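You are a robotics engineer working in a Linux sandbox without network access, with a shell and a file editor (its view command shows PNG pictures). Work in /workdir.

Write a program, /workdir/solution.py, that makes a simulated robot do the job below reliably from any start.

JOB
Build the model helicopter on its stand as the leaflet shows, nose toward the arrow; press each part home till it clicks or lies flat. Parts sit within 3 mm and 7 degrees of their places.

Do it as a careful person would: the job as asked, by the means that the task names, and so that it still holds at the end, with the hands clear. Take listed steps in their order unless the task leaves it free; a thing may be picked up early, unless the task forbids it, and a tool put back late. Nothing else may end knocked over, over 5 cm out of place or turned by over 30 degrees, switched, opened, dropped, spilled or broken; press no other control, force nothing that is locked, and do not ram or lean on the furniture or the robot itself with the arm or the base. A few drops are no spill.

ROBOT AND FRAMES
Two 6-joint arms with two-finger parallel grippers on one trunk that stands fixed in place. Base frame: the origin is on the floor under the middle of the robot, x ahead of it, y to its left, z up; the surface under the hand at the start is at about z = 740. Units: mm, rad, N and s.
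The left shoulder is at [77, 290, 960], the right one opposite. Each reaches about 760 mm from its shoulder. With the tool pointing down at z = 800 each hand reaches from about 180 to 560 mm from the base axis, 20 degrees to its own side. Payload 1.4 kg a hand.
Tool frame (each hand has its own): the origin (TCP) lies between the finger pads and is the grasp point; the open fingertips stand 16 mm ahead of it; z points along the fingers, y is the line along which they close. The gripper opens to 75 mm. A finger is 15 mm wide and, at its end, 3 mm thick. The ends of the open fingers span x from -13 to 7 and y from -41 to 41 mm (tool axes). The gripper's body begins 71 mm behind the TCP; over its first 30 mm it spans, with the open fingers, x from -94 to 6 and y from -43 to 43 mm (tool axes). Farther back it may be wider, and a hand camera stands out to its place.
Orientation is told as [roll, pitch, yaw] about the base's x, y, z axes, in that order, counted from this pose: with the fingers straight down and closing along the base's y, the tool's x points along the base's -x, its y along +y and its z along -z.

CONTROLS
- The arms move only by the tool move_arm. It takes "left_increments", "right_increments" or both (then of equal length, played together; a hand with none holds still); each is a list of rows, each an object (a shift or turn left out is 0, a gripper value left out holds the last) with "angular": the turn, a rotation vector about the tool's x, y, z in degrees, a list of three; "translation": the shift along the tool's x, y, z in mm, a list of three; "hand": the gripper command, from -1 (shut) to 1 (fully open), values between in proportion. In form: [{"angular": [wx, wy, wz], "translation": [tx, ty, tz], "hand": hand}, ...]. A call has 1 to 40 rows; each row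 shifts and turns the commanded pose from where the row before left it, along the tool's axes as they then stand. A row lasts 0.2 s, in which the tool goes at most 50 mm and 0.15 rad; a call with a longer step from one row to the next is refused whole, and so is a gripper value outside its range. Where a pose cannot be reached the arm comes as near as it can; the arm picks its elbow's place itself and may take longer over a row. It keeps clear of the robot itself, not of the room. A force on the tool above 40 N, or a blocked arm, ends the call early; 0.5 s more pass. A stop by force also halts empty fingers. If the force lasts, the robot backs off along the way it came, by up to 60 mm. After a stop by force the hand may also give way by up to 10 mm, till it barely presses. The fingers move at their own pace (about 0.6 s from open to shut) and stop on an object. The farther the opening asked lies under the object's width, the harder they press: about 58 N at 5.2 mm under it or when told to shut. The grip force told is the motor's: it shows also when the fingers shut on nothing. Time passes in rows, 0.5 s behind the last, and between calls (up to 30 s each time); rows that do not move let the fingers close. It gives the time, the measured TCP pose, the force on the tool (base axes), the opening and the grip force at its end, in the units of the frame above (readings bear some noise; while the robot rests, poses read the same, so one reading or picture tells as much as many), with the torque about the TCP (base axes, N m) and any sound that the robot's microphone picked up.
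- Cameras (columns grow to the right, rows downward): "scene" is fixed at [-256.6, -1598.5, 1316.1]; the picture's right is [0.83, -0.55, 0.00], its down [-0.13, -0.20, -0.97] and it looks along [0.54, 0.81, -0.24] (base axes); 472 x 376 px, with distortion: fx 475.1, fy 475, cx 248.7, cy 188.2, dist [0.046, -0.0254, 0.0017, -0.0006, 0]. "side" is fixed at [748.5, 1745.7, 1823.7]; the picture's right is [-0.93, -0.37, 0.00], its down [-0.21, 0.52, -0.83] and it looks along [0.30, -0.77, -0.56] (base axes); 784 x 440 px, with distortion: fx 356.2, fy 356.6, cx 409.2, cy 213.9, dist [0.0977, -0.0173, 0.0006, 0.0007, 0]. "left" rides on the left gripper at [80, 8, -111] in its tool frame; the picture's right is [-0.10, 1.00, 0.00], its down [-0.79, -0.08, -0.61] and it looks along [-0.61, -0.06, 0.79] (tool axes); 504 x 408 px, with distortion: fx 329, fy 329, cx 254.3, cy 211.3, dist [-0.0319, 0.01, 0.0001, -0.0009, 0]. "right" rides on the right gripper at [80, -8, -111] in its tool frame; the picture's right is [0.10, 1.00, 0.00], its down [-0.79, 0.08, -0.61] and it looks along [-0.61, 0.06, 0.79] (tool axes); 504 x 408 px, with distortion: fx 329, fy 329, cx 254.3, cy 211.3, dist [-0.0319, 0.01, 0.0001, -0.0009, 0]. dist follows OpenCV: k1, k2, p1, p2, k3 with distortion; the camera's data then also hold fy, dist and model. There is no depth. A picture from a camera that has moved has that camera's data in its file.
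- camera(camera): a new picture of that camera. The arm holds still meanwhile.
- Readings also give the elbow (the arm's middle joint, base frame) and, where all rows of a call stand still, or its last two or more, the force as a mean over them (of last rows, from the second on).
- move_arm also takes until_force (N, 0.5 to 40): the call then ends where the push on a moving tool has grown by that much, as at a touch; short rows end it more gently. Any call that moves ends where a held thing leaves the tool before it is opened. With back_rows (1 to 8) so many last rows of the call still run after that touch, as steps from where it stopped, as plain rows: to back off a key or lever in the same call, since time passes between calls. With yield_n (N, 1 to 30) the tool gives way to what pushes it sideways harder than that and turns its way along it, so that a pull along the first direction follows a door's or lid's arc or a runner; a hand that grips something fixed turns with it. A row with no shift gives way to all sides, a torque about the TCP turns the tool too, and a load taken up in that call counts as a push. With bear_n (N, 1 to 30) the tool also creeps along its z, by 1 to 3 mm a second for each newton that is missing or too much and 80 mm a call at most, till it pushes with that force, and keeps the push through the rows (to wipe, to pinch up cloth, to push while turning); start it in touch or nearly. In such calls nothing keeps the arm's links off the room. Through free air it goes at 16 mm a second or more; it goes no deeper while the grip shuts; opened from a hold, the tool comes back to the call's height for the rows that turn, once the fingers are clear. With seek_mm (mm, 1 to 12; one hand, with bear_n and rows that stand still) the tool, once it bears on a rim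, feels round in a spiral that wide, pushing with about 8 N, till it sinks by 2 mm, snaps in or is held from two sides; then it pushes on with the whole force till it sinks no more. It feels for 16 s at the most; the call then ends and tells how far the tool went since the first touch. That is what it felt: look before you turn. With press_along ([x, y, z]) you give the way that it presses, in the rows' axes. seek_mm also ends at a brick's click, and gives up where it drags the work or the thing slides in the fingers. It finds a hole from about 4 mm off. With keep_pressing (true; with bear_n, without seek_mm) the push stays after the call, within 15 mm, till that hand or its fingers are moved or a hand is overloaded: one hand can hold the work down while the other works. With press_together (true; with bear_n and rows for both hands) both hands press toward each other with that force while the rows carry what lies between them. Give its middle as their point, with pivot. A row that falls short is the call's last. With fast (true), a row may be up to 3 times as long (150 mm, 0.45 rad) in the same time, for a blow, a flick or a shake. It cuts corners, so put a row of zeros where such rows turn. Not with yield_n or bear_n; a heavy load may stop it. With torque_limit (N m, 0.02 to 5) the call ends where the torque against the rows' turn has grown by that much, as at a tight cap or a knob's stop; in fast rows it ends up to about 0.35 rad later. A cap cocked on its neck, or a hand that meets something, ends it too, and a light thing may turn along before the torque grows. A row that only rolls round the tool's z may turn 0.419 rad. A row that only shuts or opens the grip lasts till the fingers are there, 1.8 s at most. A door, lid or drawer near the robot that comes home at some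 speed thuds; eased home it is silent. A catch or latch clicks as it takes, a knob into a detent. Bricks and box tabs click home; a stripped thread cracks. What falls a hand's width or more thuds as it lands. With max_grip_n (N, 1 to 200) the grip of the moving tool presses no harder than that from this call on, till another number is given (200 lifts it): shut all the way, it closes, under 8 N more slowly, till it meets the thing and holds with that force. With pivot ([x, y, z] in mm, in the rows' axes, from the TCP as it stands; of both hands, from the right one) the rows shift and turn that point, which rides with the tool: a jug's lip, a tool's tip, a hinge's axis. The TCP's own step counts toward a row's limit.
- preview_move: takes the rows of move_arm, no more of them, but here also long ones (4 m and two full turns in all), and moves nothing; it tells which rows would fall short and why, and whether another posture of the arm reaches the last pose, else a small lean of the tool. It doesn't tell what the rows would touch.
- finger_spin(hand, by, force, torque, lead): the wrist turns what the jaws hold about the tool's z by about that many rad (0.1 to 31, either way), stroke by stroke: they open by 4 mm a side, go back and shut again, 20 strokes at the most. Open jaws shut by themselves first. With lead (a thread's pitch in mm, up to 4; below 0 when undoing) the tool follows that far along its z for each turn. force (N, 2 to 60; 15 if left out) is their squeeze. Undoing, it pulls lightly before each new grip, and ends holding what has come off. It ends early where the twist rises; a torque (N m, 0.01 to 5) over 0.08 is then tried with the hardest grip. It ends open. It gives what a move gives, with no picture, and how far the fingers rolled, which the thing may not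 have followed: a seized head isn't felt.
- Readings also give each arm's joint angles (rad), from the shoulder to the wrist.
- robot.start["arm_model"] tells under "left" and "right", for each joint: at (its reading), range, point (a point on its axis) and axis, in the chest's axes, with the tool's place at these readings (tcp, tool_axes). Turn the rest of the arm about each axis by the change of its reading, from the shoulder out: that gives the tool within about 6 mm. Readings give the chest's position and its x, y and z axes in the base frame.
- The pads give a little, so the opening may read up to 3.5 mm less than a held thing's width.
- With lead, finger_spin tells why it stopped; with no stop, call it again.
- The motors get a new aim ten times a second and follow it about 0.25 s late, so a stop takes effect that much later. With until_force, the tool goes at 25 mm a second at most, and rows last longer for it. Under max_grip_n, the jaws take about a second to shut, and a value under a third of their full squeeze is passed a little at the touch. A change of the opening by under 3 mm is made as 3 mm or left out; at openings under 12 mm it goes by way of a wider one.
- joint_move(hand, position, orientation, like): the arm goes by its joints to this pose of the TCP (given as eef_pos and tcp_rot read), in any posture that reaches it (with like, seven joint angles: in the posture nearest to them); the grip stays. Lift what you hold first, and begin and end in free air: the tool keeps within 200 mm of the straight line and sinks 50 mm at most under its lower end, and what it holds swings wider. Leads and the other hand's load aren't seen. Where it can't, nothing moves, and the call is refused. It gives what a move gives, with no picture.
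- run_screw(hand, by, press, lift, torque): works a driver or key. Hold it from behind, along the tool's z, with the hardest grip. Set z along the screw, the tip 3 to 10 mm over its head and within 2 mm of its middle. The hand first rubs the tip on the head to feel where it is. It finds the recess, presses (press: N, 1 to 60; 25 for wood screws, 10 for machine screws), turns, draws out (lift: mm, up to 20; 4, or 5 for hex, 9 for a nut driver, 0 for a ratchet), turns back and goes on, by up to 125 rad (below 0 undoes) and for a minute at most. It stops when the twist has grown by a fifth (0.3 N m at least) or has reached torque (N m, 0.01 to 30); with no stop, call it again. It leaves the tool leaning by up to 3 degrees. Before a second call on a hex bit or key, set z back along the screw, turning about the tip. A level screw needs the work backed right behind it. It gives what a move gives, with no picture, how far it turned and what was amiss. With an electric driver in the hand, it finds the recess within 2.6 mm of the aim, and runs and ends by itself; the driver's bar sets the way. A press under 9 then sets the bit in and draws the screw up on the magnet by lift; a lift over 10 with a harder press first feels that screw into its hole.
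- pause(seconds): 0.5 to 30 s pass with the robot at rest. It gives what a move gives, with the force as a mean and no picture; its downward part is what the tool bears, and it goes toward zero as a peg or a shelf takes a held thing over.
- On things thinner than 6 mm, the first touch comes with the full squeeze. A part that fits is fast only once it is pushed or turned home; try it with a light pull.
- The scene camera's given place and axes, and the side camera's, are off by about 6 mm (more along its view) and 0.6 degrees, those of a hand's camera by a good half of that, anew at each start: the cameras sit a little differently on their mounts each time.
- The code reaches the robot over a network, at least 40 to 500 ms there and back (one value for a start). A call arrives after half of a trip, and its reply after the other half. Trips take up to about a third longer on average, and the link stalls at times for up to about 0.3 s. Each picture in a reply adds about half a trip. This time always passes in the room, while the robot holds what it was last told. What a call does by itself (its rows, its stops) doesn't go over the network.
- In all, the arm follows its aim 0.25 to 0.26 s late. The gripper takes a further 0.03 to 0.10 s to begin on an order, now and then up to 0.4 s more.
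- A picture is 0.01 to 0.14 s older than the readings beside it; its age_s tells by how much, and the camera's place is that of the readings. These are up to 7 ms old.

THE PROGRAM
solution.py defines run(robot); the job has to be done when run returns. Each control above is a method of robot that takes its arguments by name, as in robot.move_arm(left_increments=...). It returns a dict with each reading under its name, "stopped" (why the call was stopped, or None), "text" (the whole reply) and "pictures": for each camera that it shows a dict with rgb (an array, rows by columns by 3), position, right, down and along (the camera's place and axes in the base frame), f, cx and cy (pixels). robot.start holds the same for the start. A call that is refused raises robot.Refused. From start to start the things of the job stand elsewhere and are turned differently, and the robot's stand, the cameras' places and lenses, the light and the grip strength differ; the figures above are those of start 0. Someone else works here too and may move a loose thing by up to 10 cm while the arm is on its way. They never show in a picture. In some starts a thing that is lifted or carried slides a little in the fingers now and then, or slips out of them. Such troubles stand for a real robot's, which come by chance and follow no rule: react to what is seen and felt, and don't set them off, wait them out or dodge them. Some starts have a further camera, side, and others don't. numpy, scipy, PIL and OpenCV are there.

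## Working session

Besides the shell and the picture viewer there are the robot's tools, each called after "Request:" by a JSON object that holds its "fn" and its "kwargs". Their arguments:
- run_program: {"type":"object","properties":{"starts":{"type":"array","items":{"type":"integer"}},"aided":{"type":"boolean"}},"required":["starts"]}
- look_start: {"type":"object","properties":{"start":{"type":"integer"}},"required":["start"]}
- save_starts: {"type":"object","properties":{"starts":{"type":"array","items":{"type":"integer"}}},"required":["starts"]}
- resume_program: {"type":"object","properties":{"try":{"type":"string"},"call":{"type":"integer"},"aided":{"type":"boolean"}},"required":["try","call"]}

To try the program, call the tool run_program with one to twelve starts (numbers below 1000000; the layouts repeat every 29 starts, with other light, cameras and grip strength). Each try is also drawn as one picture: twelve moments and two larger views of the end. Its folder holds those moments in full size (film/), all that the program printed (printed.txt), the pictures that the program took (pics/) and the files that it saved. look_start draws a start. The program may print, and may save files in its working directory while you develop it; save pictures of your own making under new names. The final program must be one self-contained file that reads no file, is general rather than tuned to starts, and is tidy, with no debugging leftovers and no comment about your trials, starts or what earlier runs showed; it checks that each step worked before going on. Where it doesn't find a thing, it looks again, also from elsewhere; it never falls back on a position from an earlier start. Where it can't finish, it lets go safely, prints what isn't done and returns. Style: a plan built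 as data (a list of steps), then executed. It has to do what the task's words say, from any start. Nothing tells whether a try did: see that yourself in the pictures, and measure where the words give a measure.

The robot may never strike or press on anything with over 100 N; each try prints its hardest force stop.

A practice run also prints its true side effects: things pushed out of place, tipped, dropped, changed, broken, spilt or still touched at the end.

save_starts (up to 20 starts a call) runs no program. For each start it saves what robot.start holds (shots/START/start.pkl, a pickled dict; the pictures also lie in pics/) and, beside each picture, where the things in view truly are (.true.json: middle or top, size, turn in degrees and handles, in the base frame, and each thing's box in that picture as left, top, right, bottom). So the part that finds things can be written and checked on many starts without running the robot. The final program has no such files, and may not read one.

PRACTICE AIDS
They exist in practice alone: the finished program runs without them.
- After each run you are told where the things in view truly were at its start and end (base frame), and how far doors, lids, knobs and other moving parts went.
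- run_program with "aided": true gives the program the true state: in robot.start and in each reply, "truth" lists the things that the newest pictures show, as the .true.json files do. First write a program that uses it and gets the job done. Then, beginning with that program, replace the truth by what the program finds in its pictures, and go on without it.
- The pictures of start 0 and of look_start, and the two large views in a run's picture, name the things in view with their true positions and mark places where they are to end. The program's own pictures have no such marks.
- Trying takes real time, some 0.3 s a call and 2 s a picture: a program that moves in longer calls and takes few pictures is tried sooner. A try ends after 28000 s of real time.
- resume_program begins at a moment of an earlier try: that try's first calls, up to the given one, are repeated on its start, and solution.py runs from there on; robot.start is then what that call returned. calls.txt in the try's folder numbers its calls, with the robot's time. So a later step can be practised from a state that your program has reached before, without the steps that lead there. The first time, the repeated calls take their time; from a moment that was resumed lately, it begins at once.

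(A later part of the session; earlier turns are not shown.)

Request:
{"fn": "run_program", "kwargs": {"starts": [9,10,12,13,15,17,18,19,20,21,22,23], "aided": true}}

```text
start 9: the program did not end by itself; ended at 155 s after 62 calls; force stops 0; side effects: none; picture: runs/030_start9/film.png
truly, at the start (base frame, mm): building stand middle [507.0, -105.0, 749.0], turned -100.0 degrees; flight battery middle [287.0, 62.0, 749.0], turned 160.0 degrees; swashplate middle [390.0, -290.0, 746.0], turned -87.0 degrees; lower rotor middle [626.0, 58.0, 747.0], turned -87.0 degrees; rotor spacer middle [574.0, -517.0, 749.0], turned -26.0 degrees; upper rotor middle [653.0, -320.0, 747.0], turned -81.0 degrees; landing gear middle [578.0, 362.0, 757.0], turned 5.0 degrees; helicopter frame middle [446.0, 62.0, 758.0], turned -3.0 degrees; motor middle [483.0, -268.0, 749.0], turned 22.0 degrees; motor middle [354.0, -480.0, 749.0], turned 148.0 degrees; main shaft middle [269.0, -288.0, 756.0], turned -155.0 degrees; receiver middle [401.0, -400.0, 749.0], turned -20.0 degrees; tail boom middle [470.0, -394.0, 765.0], turned -89.0 degrees; canopy middle [450.0, 312.0, 761.0], turned -68.0 degrees; flybar middle [371.0, -56.0, 749.0], turned 123.0 degrees; dust cover middle [265.0, -850.0, 779.0], turned -90.0 degrees
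truly, at the end (base frame, mm): building stand middle [507.0, -105.0, 749.0], turned -100.0 degrees; flight battery middle [287.0, 62.0, 749.0], turned 160.0 degrees; swashplate middle [390.0, -290.0, 746.0], turned -87.0 degrees; lower rotor middle [626.0, 58.0, 747.0], turned -87.0 degrees; rotor spacer middle [574.0, -517.0, 749.0], turned -26.0 degrees; upper rotor middle [653.0, -320.0, 747.0], turned -81.0 degrees; landing gear middle [578.0, 362.0, 757.0], turned 5.0 degrees; helicopter frame middle [446.0, 62.0, 758.0], turned -3.0 degrees; motor middle [483.0, -268.0, 749.0], turned 22.0 degrees; motor middle [354.0, -480.0, 749.0], turned 148.0 degrees; main shaft middle [269.0, -288.0, 756.0], turned -155.0 degrees; receiver middle [401.0, -400.0, 749.0], turned -20.0 degrees; tail boom middle [470.0, -394.0, 765.0], turned -89.0 degrees; canopy middle [450.0, 312.0, 761.0], turned -68.0 degrees; flybar middle [371.0, -56.0, 749.0], turned 123.0 degrees; shaft block middle [572.0, -380.0, 755.0], turned -90.0 degrees

start 10: the simulator could not run this start; take another

start 12: the program ran to its end; ended at 3541 s after 1227 calls; force stops 0; side effects: none; picture: runs/030_start12/film.png
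truly, at the start (base frame, mm): building stand middle [525.0, 140.0, 749.0], turned -90.0 degrees; flight battery middle [587.0, 557.0, 749.0], turned -29.0 degrees; swashplate middle [412.0, 213.0, 746.0], turned -156.0 degrees; lower rotor middle [677.0, 275.0, 747.0], turned -90.0 degrees; rotor spacer middle [443.0, -3.0, 749.0], turned 132.0 degrees; upper rotor middle [706.0, -52.0, 747.0], turned -89.0 degrees; landing gear middle [418.0, 451.0, 757.0], turned 10.0 degrees; helicopter frame middle [604.0, 362.0, 758.0], turned -80.0 degrees; motor middle [459.0, -95.0, 749.0], turned -78.0 degrees; motor middle [511.0, -270.0, 749.0], turned 17.0 degrees; main shaft middle [393.0, 79.0, 756.0], turned -2.0 degrees; receiver middle [419.0, -191.0, 749.0], turned -68.0 degrees; tail boom middle [550.0, -119.0, 765.0], turned -83.0 degrees; canopy middle [458.0, 342.0, 761.0], turned -92.0 degrees; flybar middle [620.0, 40.0, 749.0], turned -105.0 degrees; shaft block middle [622.0, -130.0, 755.0], turned -90.0 degrees
truly, at the end (base frame, mm): building stand middle [525.0, 140.0, 749.0], turned -90.0 degrees; flight battery middle [526.0, 213.0, 797.0], turned -90.0 degrees; swashplate middle [525.0, 140.0, 838.0], turned -160.0 degrees; lower rotor middle [525.0, 140.0, 851.0], turned -30.0 degrees; rotor spacer middle [525.0, 140.0, 867.0], turned 124.0 degrees; upper rotor middle [525.0, 140.0, 883.0], turned -115.0 degrees; landing gear middle [525.0, 140.0, 769.0], turned -90.0 degrees; helicopter frame middle [525.0, 145.0, 798.0], turned -90.0 degrees; motor middle [525.0, 169.0, 806.0], turned -119.0 degrees; motor middle [525.0, 111.0, 806.0], turned -79.0 degrees; main shaft middle [525.0, 140.0, 846.0], turned 75.0 degrees; receiver middle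 [525.0, 80.0, 797.0], turned 90.0 degrees; tail boom middle [524.0, -5.0, 813.0], turned -91.0 degrees; canopy middle [526.0, 232.0, 810.0], turned -90.0 degrees; flybar middle [582.0, 40.0, 752.0], turned -138.0 degrees; dust cover middle [315.0, -600.0, 779.0], turned -90.0 degrees
Stopped: the flybar is nowhere to be seen
Not done: fit the flybar
cpu 736, time 3541, calls 1227, pictures 275

start 13: the simulator could not run this start; take another

start 15: the program ran to its end; ended at 1571 s after 737 calls; force stops 0; side effects: none; picture: runs/030_start15/film.png
truly, at the start (base frame, mm): building stand middle [475.0, -10.0, 749.0], turned -90.0 degrees; flight battery middle [305.0, 320.0, 749.0], turned -135.0 degrees; swashplate middle [582.0, -111.0, 746.0], turned 165.0 degrees; lower rotor middle [623.0, 153.0, 747.0], turned -95.0 degrees; rotor spacer middle [465.0, -403.0, 749.0], turned 5.0 degrees; upper rotor middle [661.0, -194.0, 747.0], turned -85.0 degrees; landing gear middle [362.0, 156.0, 757.0], turned 156.0 degrees; helicopter frame middle [541.0, 245.0, 758.0], turned -83.0 degrees; motor middle [362.0, 40.0, 749.0], turned 160.0 degrees; motor middle [467.0, -158.0, 749.0], turned -20.0 degrees; main shaft middle [406.0, -332.0, 756.0], turned -178.0 degrees; receiver middle [517.0, -145.0, 749.0], turned -158.0 degrees; tail boom middle [505.0, -277.0, 765.0], turned -90.0 degrees; canopy middle [392.0, 403.0, 761.0], turned 93.0 degrees; flybar middle [327.0, -187.0, 749.0], turned 95.0 degrees; shaft block middle [572.0, -280.0, 755.0], turned -90.0 degrees
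truly, at the end (base frame, mm): building stand middle [475.0, -10.0, 749.0], turned -90.0 degrees; flight battery middle [474.0, 64.0, 797.0], turned 90.0 degrees; swashplate middle [475.0, -10.0, 838.0], turned -170.0 degrees; lower rotor middle [475.0, -10.0, 851.0], turned -30.0 degrees; rotor spacer middle [475.0, -10.0, 867.0], turned 102.0 degrees; upper rotor middle [475.0, -9.0, 883.0], turned 63.0 degrees; landing gear middle [475.0, -10.0, 769.0], turned 90.0 degrees; helicopter frame middle [475.0, -5.0, 798.0], turned -90.0 degrees; motor middle [475.0, 19.0, 806.0], turned 74.0 degrees; motor middle [475.0, -39.0, 806.0], turned -90.0 degrees; main shaft middle [475.0, -10.0, 846.0], turned -75.0 degrees; receiver middle [475.0, -70.0, 797.0], turned -90.0 degrees; tail boom middle [475.0, -155.0, 813.0], turned -90.0 degrees; canopy middle [475.0, 82.0, 810.0], turned -90.0 degrees; flybar middle [475.0, -10.0, 900.0], turned -90.0 degrees; dust cover middle [265.0, -750.0, 779.0], turned -90.0 degrees
The helicopter is built.
cpu 211, time 1571, calls 737, pictures 107

start 17: the program ran to its end; ended at 1668 s after 828 calls; force stops 1, the hardest at 40 N; side effects: none; picture: runs/030_start17/film.png
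truly, at the start (base frame, mm): building stand middle [421.0, 35.0, 749.0], turned 165.0 degrees; flight battery middle [374.0, 276.0, 749.0], turned -162.0 degrees; swashplate middle [638.0, -78.0, 746.0], turned 169.0 degrees; lower rotor middle [677.0, 125.0, 747.0], turned -90.0 degrees; rotor spacer middle [409.0, -233.0, 749.0], turned 71.0 degrees; upper rotor middle [715.0, -198.0, 747.0], turned -98.0 degrees; landing gear middle [493.0, 216.0, 757.0], turned 24.0 degrees; helicopter frame middle [608.0, 222.0, 758.0], turned -91.0 degrees; motor middle [634.0, 0.0, 749.0], turned 98.0 degrees; motor middle [436.0, -168.0, 749.0], turned 131.0 degrees; main shaft middle [435.0, -329.0, 756.0], turned -142.0 degrees; receiver middle [506.0, -384.0, 749.0], turned 168.0 degrees; tail boom middle [536.0, -271.0, 765.0], turned -87.0 degrees; canopy middle [418.0, 426.0, 761.0], turned -73.0 degrees; flybar middle [540.0, -120.0, 749.0], turned -37.0 degrees; shaft block middle [622.0, -280.0, 755.0], turned -90.0 degrees
truly, at the end (base frame, mm): building stand middle [420.0, 35.0, 749.0], turned 165.0 degrees; flight battery middle [491.0, 14.0, 797.0], turned 163.0 degrees; swashplate middle [421.0, 35.0, 838.0], turned 112.0 degrees; lower rotor middle [421.0, 35.0, 851.0], turned -135.0 degrees; rotor spacer middle [420.0, 35.0, 867.0], turned 152.0 degrees; upper rotor middle [420.0, 35.0, 883.0], turned -42.0 degrees; landing gear middle [420.0, 35.0, 769.0], turned -15.0 degrees; helicopter frame middle [425.0, 34.0, 798.0], turned 164.0 degrees; motor middle [448.0, 27.0, 806.0], turned 76.0 degrees; main shaft middle [421.0, 35.0, 846.0], turned -55.0 degrees; receiver middle [363.0, 52.0, 797.0], turned 164.0 degrees; tail boom middle [281.0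, 75.0, 813.0], turned 164.0 degrees; canopy middle [508.0, 10.0, 810.0], turned 164.0 degrees; flybar middle [421.0, 35.0, 900.0], turned -15.0 degrees; dust cover middle [315.0, -750.0, 779.0], turned -90.0 degrees
The helicopter is built.
cpu 231, time 1668, calls 828, pictures 124

start 18: the program did not end by itself; ended at 139 s after 61 calls; force stops 0; side effects: none; picture: runs/030_start18/film.png
truly, at the start (base frame, mm): building stand middle [457.0, -22.0, 749.0], turned -89.0 degrees; flight battery middle [504.0, 405.0, 749.0], turned 29.0 degrees; swashplate middle [475.0, -249.0, 746.0], turned -101.0 degrees; lower rotor middle [630.0, 186.0, 747.0], turned 91.0 degrees; rotor spacer middle [600.0, -82.0, 749.0], turned -110.0 degrees; upper rotor middle [652.0, -200.0, 747.0], turned 89.0 degrees; landing gear middle [600.0, 399.0, 757.0], turned 73.0 degrees; helicopter frame middle [519.0, 208.0, 758.0], turned -74.0 degrees; motor middle [365.0, 92.0, 749.0], turned 8.0 degrees; motor middle [316.0, -30.0, 749.0], turned 61.0 degrees; main shaft middle [480.0, -259.0, 756.0], turned -101.0 degrees; receiver middle [368.0, -85.0, 749.0], turned -105.0 degrees; tail boom middle [314.0, -243.0, 757.0], turned -38.0 degrees; canopy middle [404.0, 261.0, 761.0], turned 78.0 degrees; flybar middle [536.0, 4.0, 749.0], turned -88.0 degrees; shaft block middle [572.0, -280.0, 755.0], turned -90.0 degrees
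truly, at the end (base frame, mm): building stand middle [457.0, -22.0, 749.0], turned -89.0 degrees; flight battery middle [504.0, 405.0, 749.0], turned 29.0 degrees; swashplate middle [475.0, -249.0, 746.0], turned -101.0 degrees; lower rotor middle [630.0, 186.0, 747.0], turned 91.0 degrees; rotor spacer middle [600.0, -82.0, 749.0], turned -110.0 degrees; upper rotor middle [652.0, -200.0, 747.0], turned 89.0 degrees; landing gear middle [600.0, 399.0, 757.0], turned 73.0 degrees; helicopter frame middle [519.0, 208.0, 758.0], turned -74.0 degrees; motor middle [365.0, 92.0, 749.0], turned 8.0 degrees; motor middle [316.0, -30.0, 749.0], turned 61.0 degrees; main shaft middle [480.0, -259.0, 756.0], turned -101.0 degrees; receiver middle [368.0, -85.0, 749.0], turned -105.0 degrees; tail boom middle [314.0, -243.0, 757.0], turned -38.0 degrees; canopy middle [404.0, 261.0, 761.0], turned 78.0 degrees; flybar middle [536.0, 4.0, 749.0], turned -88.0 degrees; dust cover middle [265.0, -750.0, 779.0], turned -90.0 degrees

start 19: the program ran to its end; ended at 2143 s after 1011 calls; force stops 0; side effects: none; picture: runs/030_start19/film.png
truly, at the start (base frame, mm): building stand middle [525.0, -60.0, 749.0], turned -90.0 degrees; flight battery middle [570.0, 317.0, 749.0], turned -120.0 degrees; swashplate middle [415.0, 58.0, 746.0], turned 56.0 degrees; lower rotor middle [677.0, 75.0, 747.0], turned -90.0 degrees; rotor spacer middle [408.0, -250.0, 749.0], turned 147.0 degrees; upper rotor middle [685.0, -246.0, 747.0], turned -87.0 degrees; landing gear middle [319.0, 103.0, 757.0], turned 52.0 degrees; helicopter frame middle [615.0, 135.0, 758.0], turned -90.0 degrees; motor middle [364.0, -181.0, 749.0], turned 65.0 degrees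; motor middle [413.0, -301.0, 749.0], turned -45.0 degrees; main shaft middle [545.0, -258.0, 756.0], turned 22.0 degrees; receiver middle [623.0, -124.0, 749.0], turned 81.0 degrees; tail boom middle [494.0, -410.0, 757.0], turned -63.0 degrees; canopy middle [345.0, 319.0, 761.0], turned -125.0 degrees; flybar middle [451.0, -47.0, 749.0], turned 91.0 degrees; shaft block middle [622.0, -330.0, 755.0], turned -90.0 degrees
truly, at the end (base frame, mm): building stand middle [525.0, -60.0, 749.0], turned -90.0 degrees; flight battery middle [526.0, 13.0, 797.0], turned 89.0 degrees; swashplate middle [525.0, -60.0, 838.0], turned 169.0 degrees; lower rotor middle [525.0, -59.0, 851.0], turned 147.0 degrees; rotor spacer middle [525.0, -60.0, 867.0], turned -33.0 degrees; upper rotor middle [525.0, -60.0, 883.0], turned 61.0 degrees; landing gear middle [525.0, -60.0, 769.0], turned 90.0 degrees; helicopter frame middle [525.0, -55.0, 798.0], turned -91.0 degrees; motor middle [526.0, -31.0, 806.0], turned 165.0 degrees; motor middle [524.0, -89.0, 806.0], turned -105.0 degrees; main shaft middle [525.0, -60.0, 846.0], turned -149.0 degrees; receiver middle [524.0, -120.0, 797.0], turned -91.0 degrees; tail boom middle [522.0, -205.0, 813.0], turned -92.0 degrees; canopy middle [527.0, 32.0, 810.0], turned -91.0 degrees; flybar middle [525.0, -60.0, 900.0], turned -91.0 degrees; dust cover middle [315.0, -800.0, 779.0], turned -90.0 degrees
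The helicopter is built.
cpu 269, time 2143, calls 1011, pictures 174

start 20: the program ran to its end; ended at 1906 s after 792 calls; force stops 0; side effects: none; picture: runs/030_start20/film.png
truly, at the start (base frame, mm): building stand middle [385.0, 88.0, 749.0], turned 161.0 degrees; flight battery middle [608.0, 243.0, 749.0], turned 149.0 degrees; swashplate middle [603.0, -362.0, 746.0], turned 61.0 degrees; lower rotor middle [672.0, 242.0, 747.0], turned -93.0 degrees; rotor spacer middle [652.0, 22.0, 749.0], turned 162.0 degrees; upper rotor middle [679.0, -107.0, 747.0], turned -2.0 degrees; landing gear middle [395.0, 261.0, 757.0], turned -7.0 degrees; helicopter frame middle [587.0, 54.0, 758.0], turned -84.0 degrees; motor middle [497.0, -73.0, 749.0], turned -135.0 degrees; motor middle [440.0, -235.0, 749.0], turned 12.0 degrees; main shaft middle [712.0, -221.0, 799.0], turned -99.0 degrees; receiver middle [513.0, -147.0, 749.0], turned -55.0 degrees; tail boom middle [538.0, -244.0, 765.0], turned -85.0 degrees; canopy middle [403.0, 478.0, 761.0], turned 69.0 degrees; flybar middle [384.0, -80.0, 749.0], turned 2.0 degrees; dust cover middle [315.0, -700.0, 779.0], turned -90.0 degrees
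truly, at the end (base frame, mm): building stand middle [385.0, 88.0, 749.0], turned 161.0 degrees; swashplate middle [385.0, 88.0, 838.0], turned 105.0 degrees; lower rotor middle [385.0, 88.0, 851.0], turned 40.0 degrees; rotor spacer middle [385.0, 88.0, 867.0], turned 64.0 degrees; upper rotor middle [385.0, 88.0, 883.0], turned 136.0 degrees; landing gear middle [385.0, 88.0, 769.0], turned -19.0 degrees; helicopter frame middle [390.0, 86.0, 798.0], turned 161.0 degrees; motor middle [358.0, 97.0, 806.0], turned -139.0 degrees; main shaft middle [385.0, 88.0, 846.0], turned -19.0 degrees; receiver middle [328.0, 107.0, 797.0], turned -18.0 degrees; tail boom middle [247.0, 134.0, 813.0], turned 162.0 degrees; canopy middle [472.0, 59.0, 810.0], turned 161.0 degrees; flybar middle [385.0, 88.0, 900.0], turned -18.0 degrees; dust cover middle [315.0, -700.0, 779.0], turned -90.0 degrees
The helicopter is built.
cpu 165, time 1905, calls 792, pictures 127

start 21: the program ran to its end; ended at 1577 s after 796 calls; force stops 0; side effects: none; picture: runs/030_start21/film.png
truly, at the start (base frame, mm): building stand middle [479.0, -79.0, 749.0], turned -89.0 degrees; flight battery middle [586.0, 196.0, 749.0], turned -6.0 degrees; swashplate middle [457.0, -369.0, 746.0], turned 109.0 degrees; lower rotor middle [617.0, 17.0, 747.0], turned -91.0 degrees; rotor spacer middle [560.0, -439.0, 749.0], turned 81.0 degrees; upper rotor middle [668.0, -278.0, 747.0], turned 91.0 degrees; landing gear middle [327.0, 188.0, 757.0], turned -171.0 degrees; helicopter frame middle [377.0, 89.0, 758.0], turned -172.0 degrees; motor middle [326.0, -439.0, 749.0], turned -100.0 degrees; motor middle [391.0, -185.0, 749.0], turned -41.0 degrees; main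 shaft middle [570.0, -356.0, 799.0], turned -90.0 degrees; receiver middle [471.0, -519.0, 749.0], turned 132.0 degrees; tail boom middle [488.0, -253.0, 757.0], turned 0.0 degrees; canopy middle [406.0, 342.0, 761.0], turned -27.0 degrees; flybar middle [566.0, -132.0, 749.0], turned -96.0 degrees; shaft block middle [570.0, -356.0, 755.0], turned -90.0 degrees
truly, at the end (base frame, mm): building stand middle [479.0, -79.0, 749.0], turned -89.0 degrees; flight battery middle [478.0, -6.0, 797.0], turned -89.0 degrees; swashplate middle [479.0, -79.0, 838.0], turned 110.0 degrees; lower rotor middle [479.0, -79.0, 851.0], turned 151.0 degrees; rotor spacer middle [479.0, -79.0, 867.0], turned 52.0 degrees; upper rotor middle [479.0, -79.0, 883.0], turned -117.0 degrees; landing gear middle [479.0, -79.0, 769.0], turned -90.0 degrees; helicopter frame middle [479.0, -74.0, 798.0], turned -90.0 degrees; motor middle [479.0, -108.0, 806.0], turned -30.0 degrees; motor middle [479.0, -50.0, 806.0], turned 123.0 degrees; main shaft middle [479.0, -79.0, 846.0], turned 136.0 degrees; receiver middle [479.0, -139.0, 797.0], turned 90.0 degrees; tail boom middle [480.0, -224.0, 813.0], turned -89.0 degrees; canopy middle [478.0, 12.0, 810.0], turned -90.0 degrees; flybar middle [479.0, -79.0, 900.0], turned 92.0 degrees; shaft block middle [567.0, -356.0, 755.0], turned -89.0 degrees
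The helicopter is built.
cpu 187, time 1577, calls 796, pictures 124

start 22: the simulator could not run this start; take another

start 23: the simulator could not run this start; take another
```

```bash
cd /workdir && free -m && ls && ls runs | tail -30 && wc -l src/*.py
```

```text
               total        used        free      shared  buff/cache   available
Mem:            3984         331        3283          13         598        3653
Swap:              0           0           0
an.py
ba.py
build.py
cal0.py
cal_left.npy
cal_right.npy
dev
e1.py
e2.py
e3.py
e4.py
e5.py
e6.py
e7.py
geo.py
info.pkl
kin.py
mdl.py
old
ortho.py
ov.py
pics
runs
shots
solution.py
src
start0
state.pkl
tl.py
v
xlib.py
023_start11
023_start2
023_start3
023_start5
023_start6
024_start5
025_start0
025_start12
025_start14
025_start16
025_start3
025_start4
025_start7
025_start8
026_start0
027_start16
028_start16
029_start8
030_start10
030_start12
030_start13
030_start15
030_start17
030_start18
030_start19
030_start20
030_start21
030_start22
030_start23
030_start9
   242 src/a_geometry.py
    70 src/b_arm.py
   219 src/c_parts.py
   251 src/d_vision.py
    98 src/e_calibration.py
   133 src/f_world.py
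   219 src/g_planner.py
   248 src/h_sight.py
   246 src/i_hand.py
   112 src/j_fitting.py
   398 src/k_job.py
    34 src/z_dev.py
  2270 total
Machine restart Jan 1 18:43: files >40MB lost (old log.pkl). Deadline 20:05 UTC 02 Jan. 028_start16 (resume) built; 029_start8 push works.
```

```bash
cd /workdir && ls -la runs/030_start9 runs/030_start18 runs/030_start10 2>&1 | head -60; tail -20 runs/030_start9/printed.txt; tail -5 runs/030_start9/calls.txt
```

```text
runs/030_start10:
total 136
drwxr-xr-x  4 agent agent   4096 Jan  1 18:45 .
drwxr-xr-x 67 agent agent   4096 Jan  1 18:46 ..
drwxr-xr-x  2 agent agent   4096 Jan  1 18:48 .link
-rw-r--r--  1 agent agent    354 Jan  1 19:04 log.txt
drwxr-xr-x  2 agent agent   4096 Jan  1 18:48 pics
-rw-r--r--  1 agent agent      0 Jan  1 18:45 printed.txt
-rw-r--r--  1 agent agent 116309 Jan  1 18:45 solution.py

runs/030_start18:
total 1412
drwxr-xr-x  4 agent agent    4096 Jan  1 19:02 .
drwxr-xr-x 67 agent agent    4096 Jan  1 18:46 ..
-rw-r--r--  1 agent agent    1119 Jan  1  1970 calls.txt
drwxr-xr-x  2 agent agent    4096 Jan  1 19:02 film
-rw-r--r--  1 agent agent 1300982 Jan  1  1970 film.png
-rw-r--r--  1 agent agent     516 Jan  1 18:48 log.txt
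drwxr-xr-x  2 agent agent    4096 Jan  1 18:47 pics
-rw-r--r--  1 agent agent       0 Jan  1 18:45 printed.txt
-rw-r--r--  1 agent agent  116309 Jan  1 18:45 solution.py

runs/030_start9:
total 1464
drwxr-xr-x  4 agent agent    4096 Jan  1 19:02 .
drwxr-xr-x 67 agent agent    4096 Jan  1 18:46 ..
-rw-r--r--  1 agent agent    1141 Jan  1  1970 calls.txt
drwxr-xr-x  2 agent agent    4096 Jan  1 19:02 film
-rw-r--r--  1 agent agent 1354078 Jan  1  1970 film.png
-rw-r--r--  1 agent agent     127 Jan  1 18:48 log.txt
drwxr-xr-x  2 agent agent    4096 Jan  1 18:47 pics
-rw-r--r--  1 agent agent       0 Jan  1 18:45 printed.txt
-rw-r--r--  1 agent agent  116309 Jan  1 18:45 solution.py
58 147.1 s move_arm
59 147.5 s camera
60 152.6 s move_arm
61 154.1 s move_arm
62 154.5 s camera
```

```bash
cd /workdir && for s in 9 18 10 13 22 23; do echo "== $s"; cat runs/030_start$s/log.txt | cut -c1-250; ls -la runs/030_start$s | grep -v '^d' | awk '{print $5,$6,$7,$8,$9}' | tr '\n' ';'; echo; ls runs/030_start$s/pics | wc -l; done; cat dev/sm.py
```

```text
== 9
   30 find model 0.61 0.61 0.61 [ 519.4 -103.2  740. ]
  154 find frame 0.65 0.24 0.65 0.10 0.24 0.20 0.24 [449.3  76.4 740. ]
    ;1141 Jan 1 1970 calls.txt;1354078 Jan 1 1970 film.png;127 Jan 1 18:48 log.txt;0 Jan 1 18:45 printed.txt;116309 Jan 1 18:45 solution.py;
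56
== 18
   31 find model 0.63 0.63 [455.7 -25.4 740. ]
  138 find frame 0.60 0.60 0.68 0.21 0.29 [519.7 221.3 740. ]
  138 find landing gear 0.66 0.65 0.22 0.16 0.10 0.08 0.07 [596.3 414.9 739.9]
  138 find canopy 0.58 0.50 0.14 0.67 0.03 0.07 0.06 [403.6 272.1 740. ]
  138 find upper rotor 0.57 0.31 0.57 0.36 0.13 0.12 0.10 [ 663.  -184.1  740. ]
  138 find lower rotor 0.72 0.72 0.53 0.44 0.29 0.31 0.40 [631.7 202.7 740. ]
  138 find shaft block 0.65 0.23 0.31 0.10 0.18 0.12 0.04 0.04 0.10 0.10 [ 585.7 -266.3  740. ]
    ;1119 Jan 1 1970 calls.txt;1300982 Jan 1 1970 film.png;516 Jan 1 18:48 log.txt;0 Jan 1 18:45 printed.txt;116309 Jan 1 18:45 solution.py;
56
== 10
   30 find model 0.61 0.61 0.61 [476.9 -64.8 740. ]
  137 find frame 0.67 0.62 0.25 0.23 0.24 0.17 0.22 [562. 132. 740.]
  137 find landing gear 0.69 0.35 0.44 0.11 0.07 0.12 0.13 [316.5 344.4 739.9]
  137 find canopy 0.69 0.13 0.13 0.44 0.15 0.08 0.12 [488.7 403.3 740. ]
  137 find upper rotor 0.62 0.36 0.23 0.14 0.48 0.34 0.31 [ 663.8 -254.9  740. ]
    ;354 Jan 1 19:04 log.txt;0 Jan 1 18:45 printed.txt;116309 Jan 1 18:45 solution.py;
56
== 13
   31 find model 0.38 0.43 [ 411.4 -114.7  740. ]
  155 find frame 0.57 0.21 0.15 0.46 0.24 0.20 0.22 [556.1  90.8 740. ]
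  155 find landing gear 0.69 0.69 0.35 0.24 0.04 0.10 [444.3  83.8 739.9]
  155 find canopy 0.67 0.13 0.11 0.10 [311.8 105.8 740. ]
  155 find upper rotor 0.59 0.23 0.35 0.40 0.28 0.51 0.21 [ 635.4 -353.8  740. ]
  155 find lower rotor 0.62 0.45 0.17 0.25 0.14 0.54 0.23 [617.8  13.5 740. ]
  155 find shaft block 0.75 0.31 0.18 0.11 0.11 0.09 0.07 [ 548.8 -399.8  740. ]
    ;494 Jan 1 19:05 log.txt;0 Jan 1 18:45 printed.txt;116309 Jan 1 18:45 solution.py;
56
== 22
   25 find model 0.51 0.51 [385.3  16.  740. ]
  139 find frame 0.60 0.21 0.22 0.18 0.24 [606.9 209.7 740. ]
  139 find landing gear 0.69 0.61 0.09 0.05 0.10 0.05 0.05 [410.5 191.2 739.9]
  139 find canopy 0.43 0.45 0.44 0.08 0.05 0.06 0.11 [514.5 366.6 740. ]
  139 find upper rotor 0.62 0.25 0.48 0.18 [ 676.1 -214.4  740. ]
  139 find lower rotor 0.57 0.57 0.58 0.26 0.43 0.18 0.19 [676.4 131.3 740. ]
    ;405 Jan 1 19:02 log.txt;0 Jan 1 18:45 printed.txt;116309 Jan 1 18:45 solution.py;
56
== 23
   30 find model 0.44 0.43 [474.6 -12.  740. ]
  148 find frame 0.58 0.20 0.19 0.17 0.25 [573.1 187.1 740. ]
    ;109 Jan 1 19:03 log.txt;0 Jan 1 18:45 printed.txt;116309 Jan 1 18:45 solution.py;
56
"""python dev/sm.py RUNPREFIX [from-kind]: one line per move"""
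import sys,glob,re
for f in sorted(glob.glob('/workdir/runs/%s*/log.txt'%sys.argv[1])):
    print('#####',f.split('/')[-2]);out=[];legs=0;on=len(sys.argv)<3
    def add(s):
        if out: out[-1]+=' '+s
    for l in open(f):
        t,l=l[:5].strip(),re.sub(r'\s+',' ',l[6:].strip()).replace('[ ','[').replace(' ]',']').replace('-0. ','0 ').replace('. ',' ').replace('.]',']')
        h=re.search(r' h (\S+)',l)
        if l.startswith('leg'): legs+=1;continue
        if legs: add('L%d'%legs);legs=0
        if l.startswith('CHECK'): ck=l[6:]
        elif l.startswith('=='): on=on or sys.argv[2] in l;out.append('%s/%s %s:'%(t,ck,l[3:])) if on else 0
        elif l.startswith('land'):
            if out: out[-1]=re.sub(r' \|\S+$','',out[-1])
            add('|%.0f'%float(h[1]))
        elif l.startswith('slide'):
            if out: out[-1]=re.sub(r' s[-\d]+$','',out[-1])
            add('s%.0f'%float(h[1]))
        elif l.startswith('press'): last=l.split()[1]
        elif l.startswith('relaxed'): add('P%s h%.1f'%(last,float(h[1])))
        elif l.startswith('> heard'): add(l[9:].upper())
        elif l.startswith('RESULT'): add('R'+l[l.index('['):])
        elif l.startswith('grip'): add('q'+l.split(' q ')[1].split()[0])
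        elif l.startswith('held q'): hq=l
        elif l.startswith('slid'): add('SLID('+hq[7:]+')')
        elif l.startswith('down'):
            if 'None' not in l or abs(float(l.split(']')[0].split()[-1]))>5: add(l[:70])
        elif l.startswith(('model','locate','shut','set down','moving','low')): pass
        elif out: (add('{'+l[:90]+'}') if not out[-1].endswith(l[:90]+'}') else 0)
        elif on and not l.startswith('find'): print(t,l[:100])
    print('\n'.join(o[:420] for o in out))
```

```bash
cd /workdir && cat src/a_geometry.py src/b_arm.py
```

```text
from copy import copy
from functools import cache, cached_property
from itertools import product, repeat

import cv2
import numpy as np
from scipy import ndimage
from scipy.spatial import ConvexHull
from scipy.spatial.transform import Rotation

import pickle, time  # DEV
np.set_printoptions(precision=1, suppress=True, linewidth=220)  # DEV
EVENTS, CLOCK, QUIET, OUT = [], [0.0], [False], [None]  # DEV
def log(*a):  # DEV
    if not QUIET[0]: print("%5.0f" % CLOCK[0], *[round(float(x), 2) if isinstance(x, (float, np.floating)) else x for x in a], flush=True, file=OUT[0])  # DEV
def record(tag, picture, kind=None, *a):  # DEV
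    EVENTS.append((tag, getattr(picture, "number", None), kind and kind.name + ("_%d" % len(kind.shape.pieces)) * (kind.name == "model"), [(x.T, x.quality, x.seen, x.guess) if hasattr(x, "quality") else x for x in a]))  # DEV
# ---------------------------------------------------------------- geometry (mm, rad)

TABLE = 740.0
UP = np.array([0.0, 0.0, 1.0])
DEG = np.pi / 180


def rx(a):
    c, s = np.cos(a), np.sin(a)
    return np.array([[1, 0, 0], [0, c, -s], [0, s, c]])


def ry(a):
    c, s = np.cos(a), np.sin(a)
    return np.array([[c, 0, s], [0, 1, 0], [-s, 0, c]])


def rz(a):
    c, s = np.cos(a), np.sin(a)
    return np.array([[c, -s, 0], [s, c, 0], [0, 0, 1]])


def pose(R=None, p=(0, 0, 0)):
    T = np.eye(4)
    if R is not None:
        T[:3, :3] = R
    T[:3, 3] = p
    return T


def shift(x, y, z):
    return pose(p=(x, y, z))


def lifted(T, height):
    return shift(0, 0, height) @ T


def backed(tool, rise):
    """Tool poses raised along a way that draws the open fingers straight off what lies between them."""
    way, raised = UP - tool[..., 2:3, 1] * tool[..., :3, 1], np.array(tool)
    raised[..., :3, 3] += rise * way / way[..., 2:]
    return raised


def inv(T):
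    return pose(T[:3, :3].T, -T[:3, :3].T @ T[:3, 3])


def move(T, points):
    return np.asarray(points, float) @ T[:3, :3].T + T[:3, 3]


def norm(v):
    return np.linalg.norm(v, axis=-1)


def unit(v):
    return np.asarray(v, float) / np.maximum(norm(v)[..., None], 1e-12)


def ramp(x, low, high):
    return np.clip((x - low) / (high - low), 0, 1)


def twist(x):
    """Pose from a rotation vector x[:3] and a shift x[3:]."""
    return pose(cv2.Rodrigues(np.array(x[:3], float))[0], x[3:])


def untwist(T):
    return np.r_[Rotation.from_matrix(T[:3, :3]).as_rotvec(), T[:3, 3]]


def unlikeness(poses, T, length):
    """How far any number of poses are from one; a shift by this length counts as much as a turn by 40 degrees."""
    difference = (poses - T)[..., :3, :]
    return norm(norm(difference[..., :3])) + norm(difference[..., 3]) / length


def adjoint(T):
    """Carries a small twist from the frame T into the frame that T is given in."""
    A = np.zeros((6, 6))
    A[:3, :3] = A[3:, 3:] = T[:3, :3]
    A[3:, :3] = np.cross(T[:3, 3], T[:3, :3].T).T
    return A


def carry(T, cov):
    return adjoint(T) @ cov @ adjoint(T).T


def spread(turn, travel):
    """Covariance of a twist from its deviations in degrees and mm, each one number or three."""
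    return np.diag(np.r_[np.ones(3) * turn * DEG, np.ones(3) * travel] ** 2)


def box(x0, x1, y0, y1, z0, z1):
    return np.array([[x, y, z] for x in (x0, x1) for y in (y0, y1) for z in (z0, z1)], float)


def rounded(corners, r):
    """A box with its edges rounded off."""
    outward = np.sign(corners - corners.mean(0))
    ways = unit([way for way in product(range(4), repeat=3) if sum(way) == 3])
    return (corners[:, None] + r * outward[:, None] * (ways - 1)).reshape(-1, 3)


def drum(r, z0, z1, x=0.0, sides=24):
    a = np.arange(sides) * 2 * np.pi / sides
    r *= 1.5 - 0.5 * np.cos(np.pi / sides)
    return np.array([[x + r * np.cos(b), r * np.sin(b), z] for b in a for z in (z0, z1)])


def rod(a, b, r):
    w = unit(np.subtract(b, a))
    u = unit(np.cross(w, UP))
    return a + drum(r, 0, norm(np.subtract(b, a)), sides=12) @ np.array([u, np.cross(w, u), w])


def plate(corners, thickness):
    return np.vstack([np.add(corners, 0.5 * s * np.array(thickness)) for s in (-1, 1)])


class Shape:
    """A rigid thing made of convex solids, each given as its corners and its colour."""

    def __init__(self, solids, step=1.5):
        self.pieces = list(solids)
        self.vertices = np.vstack([corners for corners, _ in self.pieces])
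        self.solids, self.views, edges, first = [], {}, [], 0
        for corners, _ in self.pieces:
            hull = ConvexHull(corners)
            planes = hull.equations[np.unique(hull.equations.round(4), axis=0, return_index=True)[1]]
            middle = (corners.min(0) + corners.max(0)) / 2
            self.solids.append((planes, middle, norm(corners - middle).max()))
            for f, (triangle, neighbours) in enumerate(zip(hull.simplices + first, hull.neighbors)):
                for k, g in enumerate(neighbours):
                    n, m = hull.equations[f, :3], hull.equations[g, :3]
                    if g > f and n @ m < 0.9999:
                        edges.append((triangle[k - 1], triangle[k - 2], n, m))
            first += len(corners)
        a, b, n, m = (np.array(column) for column in zip(*edges))
        along = self.vertices[b] - self.vertices[a]
        count = np.maximum(1, np.round(norm(along) / step)).astype(int)
        e = np.repeat(np.arange(len(a)), count)
        share = np.concatenate([(np.arange(c) + 0.5) / c for c in count])[:, None]
        self.point = self.vertices[a[e]] + share * along[e]
        self.tangent, self.length = unit(along[e]), (norm(along) / count)[e]
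        self.faces, self.sharp = (n[e], m[e]), (n * m).sum(1)[e] < 0.75
        self.middle = (self.vertices.min(0) + self.vertices.max(0)) / 2
        self.radius = norm(self.vertices - self.middle).max()
        probes = np.vstack([self.vertices, self.point])
        self.probes = probes[np.unique(np.round(probes / 2.5), axis=0, return_index=True)[1]]

    def undersides(self):
        """The directions that can point down when the shape rests on a table."""
        middles = [corners.mean(0) for corners, _ in self.pieces]
        corners = self.vertices - np.average(middles, 0, [ConvexHull(corners).volume for corners, _ in self.pieces])
        rocks = 0.1 * unit([way for way in product((0, -1, 1), repeat=3)])
        downs = np.unique(ConvexHull(corners).equations[:, :3].round(3), axis=0)
        heights = (unit(downs[:, None] + rocks) @ corners.T).max(-1)
        return [unit(downs[i]) for i in heights[:, 0].argsort() if heights[i].min() > heights[i, 0] - 0.08]

    def hit(self, eye, rays, grow=0.0):
        """Where eye + t * ray first enters the shape: t (inf for a miss) and the solid's number."""
        best, which, way = np.full(len(rays), np.inf), np.full(len(rays), -1), unit(rays)
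        for index, (planes, middle, radius) in enumerate(self.solids):
            to = middle - eye
            near = np.flatnonzero(to @ to - (way @ to) ** 2 < (radius + 2 * abs(grow)) ** 2)
            if len(near):
                rate = rays[near] @ planes[:, :3].T
                t = (grow - planes[:, 3] - planes[:, :3] @ eye) / np.where(np.abs(rate) < 1e-9, 1e-9, rate)
                enter, leave = np.where(rate < 0, t, -np.inf).max(1), np.where(rate >= 0, t, np.inf).min(1)
                good = (enter < leave) & (enter > 0) & (enter < best[near])
                best[near[good]], which[near[good]] = enter[good], index
        return best, which

    def exposed(self, eye, outline_only):
        """The edge samples that show from a viewpoint."""
        back = eye - self.point
        a, b = ((back * face).sum(1) > 0 for face in self.faces)
        k = np.flatnonzero((a != b) | (self.sharp & a & b & (not outline_only)))
        return k[self.hit(eye, -back[k], -0.15)[0] > (99 if outline_only else 0.999)]

    def clearance(self, points, limit=20.0):
        """How far the nearest of these points lies outside the shape (below 0: inside), up to a limit."""
        points = points[norm(points - self.middle) < self.radius + limit]
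        for planes, middle, radius in self.solids if len(points) else ():
            near = points[norm(points - middle) < radius + limit]
            if len(near):
                limit = min(limit, (near @ planes[:, :3].T + planes[:, 3]).max(1).min())
        return limit

    def gap(self, other, T, limit):
        """The gap to another shape that has the pose T in this one's frame, up to a limit."""
        if norm(move(T, other.middle) - self.middle) > self.radius + other.radius + limit:
            return limit
        limit = self.clearance(move(T, other.probes), limit)
        return other.clearance(move(inv(T), self.probes), limit) if limit > 0 else limit

    def looks(self, direction):
        """Sample points that show from this direction, with their colours and weights; None is the surround."""
        key = tuple(np.round(2.6 * unit(direction)))
        if key not in self.views:
            w = unit(key)
            u = unit(np.cross(w, [0.6, 0.7, 0.4]))
            axes = np.array([u, np.cross(w, u)])
            flat = (self.vertices - self.middle) @ axes.T
            pitch = max(0.8, np.sqrt(np.ptp(flat, axis=0).prod()) / 70)
            grid = np.stack(np.meshgrid(*(np.arange(c.min() - 8, c.max() + 8, pitch) for c in flat.T)), -1)
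            eye = self.middle + 2000 * w
            rays = self.middle + grid.reshape(-1, 2) @ axes - eye
            t, which = self.hit(eye, rays)
            gap, nearest = ndimage.distance_transform_edt(which.reshape(grid.shape[:2]) < 0, return_indices=True)
            points = eye + t.reshape(gap.shape)[tuple(nearest)].reshape(-1, 1) * rays
            colours = np.array([colour for _, colour in self.pieces] + [None])[which]
            groups = {c: np.flatnonzero(colours == c) for c in dict.fromkeys(colours) if c}
            weights = {c: np.sqrt(len(k)) for c, k in groups.items()}
            counts = {c: int(np.ceil(90 * weights[c] / sum(weights.values()))) for c in groups}
            groups[None], counts[None] = np.flatnonzero(np.abs(gap.ravel() * pitch - 5) < 2), 50
            dice = np.random.default_rng(0)
            k = np.concatenate([dice.choice(groups[c], counts[c], len(groups[c]) < counts[c]) for c in groups])
            self.views[key] = points[k], colours[k]
        return self.views[key]
from a_geometry import *
# ---------------------------------------------------------------- the arms

SIDE = {"left": 1.0, "right": -1.0}
FINGERS_DOWN = np.diag([-1.0, 1.0, -1.0])
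JOINT_LOW = np.array([-2.58, -1.53, 0.35, -1.53, 0.1, -2.05])
JOINT_HIGH = np.array([3.01, 2.05, 3.05, 1.53, 3.0, 2.05])
UPPER_ARM, FOREARM, WRIST, WRIST_TO_TCP = 264.0, np.array([245.0, 0, 60.0]), 74.0, np.array([44.0, 0, 166.3])
CAMERA_MOUNT = {"left": twist([-0.4959, -0.5483, 1.603, 80.1, 8.2, -110.8]),
                "right": twist([-0.5327, -0.4844, 1.4168, 80.4, -7.9, -112.2])}


def shoulder(side):
    return np.array([60.0, 300.0 * SIDE[side], 960.0])


def chain(side, q):
    """The tool's pose, and a point on each joint's axis with that axis."""
    s = SIDE[side]
    A = rz(-s * q[0])
    B = A @ ry(q[1] + q[2] + q[3] - np.pi)
    C = B @ rx(s * (q[4] - np.pi / 2))
    R = C @ rz(s * q[5]) @ FINGERS_DOWN
    links = [shoulder(side), 20 * A[:, 0], UPPER_ARM * A @ ry(q[1])[:, 2], A @ ry(q[1] + q[2] - np.pi / 2) @ FOREARM,
             -WRIST * B[:, 2], np.zeros(3)]
    points = np.cumsum(links, axis=0)
    axes = np.array([-s * UP, A[:, 1], A[:, 1], A[:, 1], s * B[:, 0], s * C[:, 2]])
    return pose(R, points[-1] + R @ WRIST_TO_TCP), points, axes


def forward(side, q):
    return chain(side, q)[0]


def backward(side, T):
    """Joint angles for tool poses (any number at once), and how far each set is inside its limits."""
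    s, R = SIDE[side], T[..., :3, :3]
    x, y, z = np.moveaxis(T[..., :3, 3] - R @ WRIST_TO_TCP - shoulder(side), -1, 0)
    a = np.arctan2(y, x)
    M = R @ FINGERS_DOWN
    ahead, aside = (np.cos(a)[..., None] * M[..., 0, :] + np.sin(a)[..., None] * M[..., 1, :],
                    np.cos(a)[..., None] * M[..., 1, :] - np.sin(a)[..., None] * M[..., 0, :])
    b = np.arctan2(ahead[..., 2], M[..., 2, 2])
    r, z, fore = np.hypot(x, y) - 20 + WRIST * np.sin(b), z + WRIST * np.cos(b), norm(FOREARM)
    k = (r * r + z * z - UPPER_ARM ** 2 - fore ** 2) / (2 * UPPER_ARM * fore)
    bend = np.arccos(np.clip(k, -1, 1))
    q2 = np.arctan2(r, z) - np.arctan2(fore * np.sin(bend), UPPER_ARM + fore * np.cos(bend))
    q3 = bend + np.arctan2(FOREARM[2], FOREARM[0])
    q = np.stack([-s * a, q2, q3, b + np.pi - q2 - q3, np.pi / 2 - s * np.arcsin(np.clip(aside[..., 2], -1, 1)),
                  s * np.arctan2(aside[..., 0], aside[..., 1])], -1)
    return q, np.minimum(np.minimum(q - JOINT_LOW, JOINT_HIGH - q).min(-1), 2 * (0.97 - k))


def within_limits(q):
    return np.clip(q, JOINT_LOW + (0.02, 0.02, 0.12, 0.02, 0.02, 0.02), JOINT_HIGH - 0.02)


def wrist_corners(side, tools):
    """The outline from above of the wrist's housing, for any number of tool poses."""
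    middle = tools[..., :3, 3] - tools[..., :3, :3] @ WRIST_TO_TCP
    out = unit((middle - shoulder(side)) * (1, 1, 0))
    return np.stack([middle + a * out + b * np.cross(UP, out) for a in (0, 90) for b in (-48, 48)], -2)


def weight_on_joints(q):
    """The arm's own weight on each joint, in proportion."""
    _, upper, fore, hand, lean, _ = np.moveaxis(q, -1, 0)
    hand = upper + fore + hand - np.pi
    fore = np.cos(upper + fore - np.pi / 2 - 0.24) - 0.3 * np.sin(hand)
    return np.stack([0 * fore, np.sin(upper) + 0.6 * fore, fore, -np.sin(hand), -np.cos(hand) * np.cos(lean), 0 * fore], -1)
```

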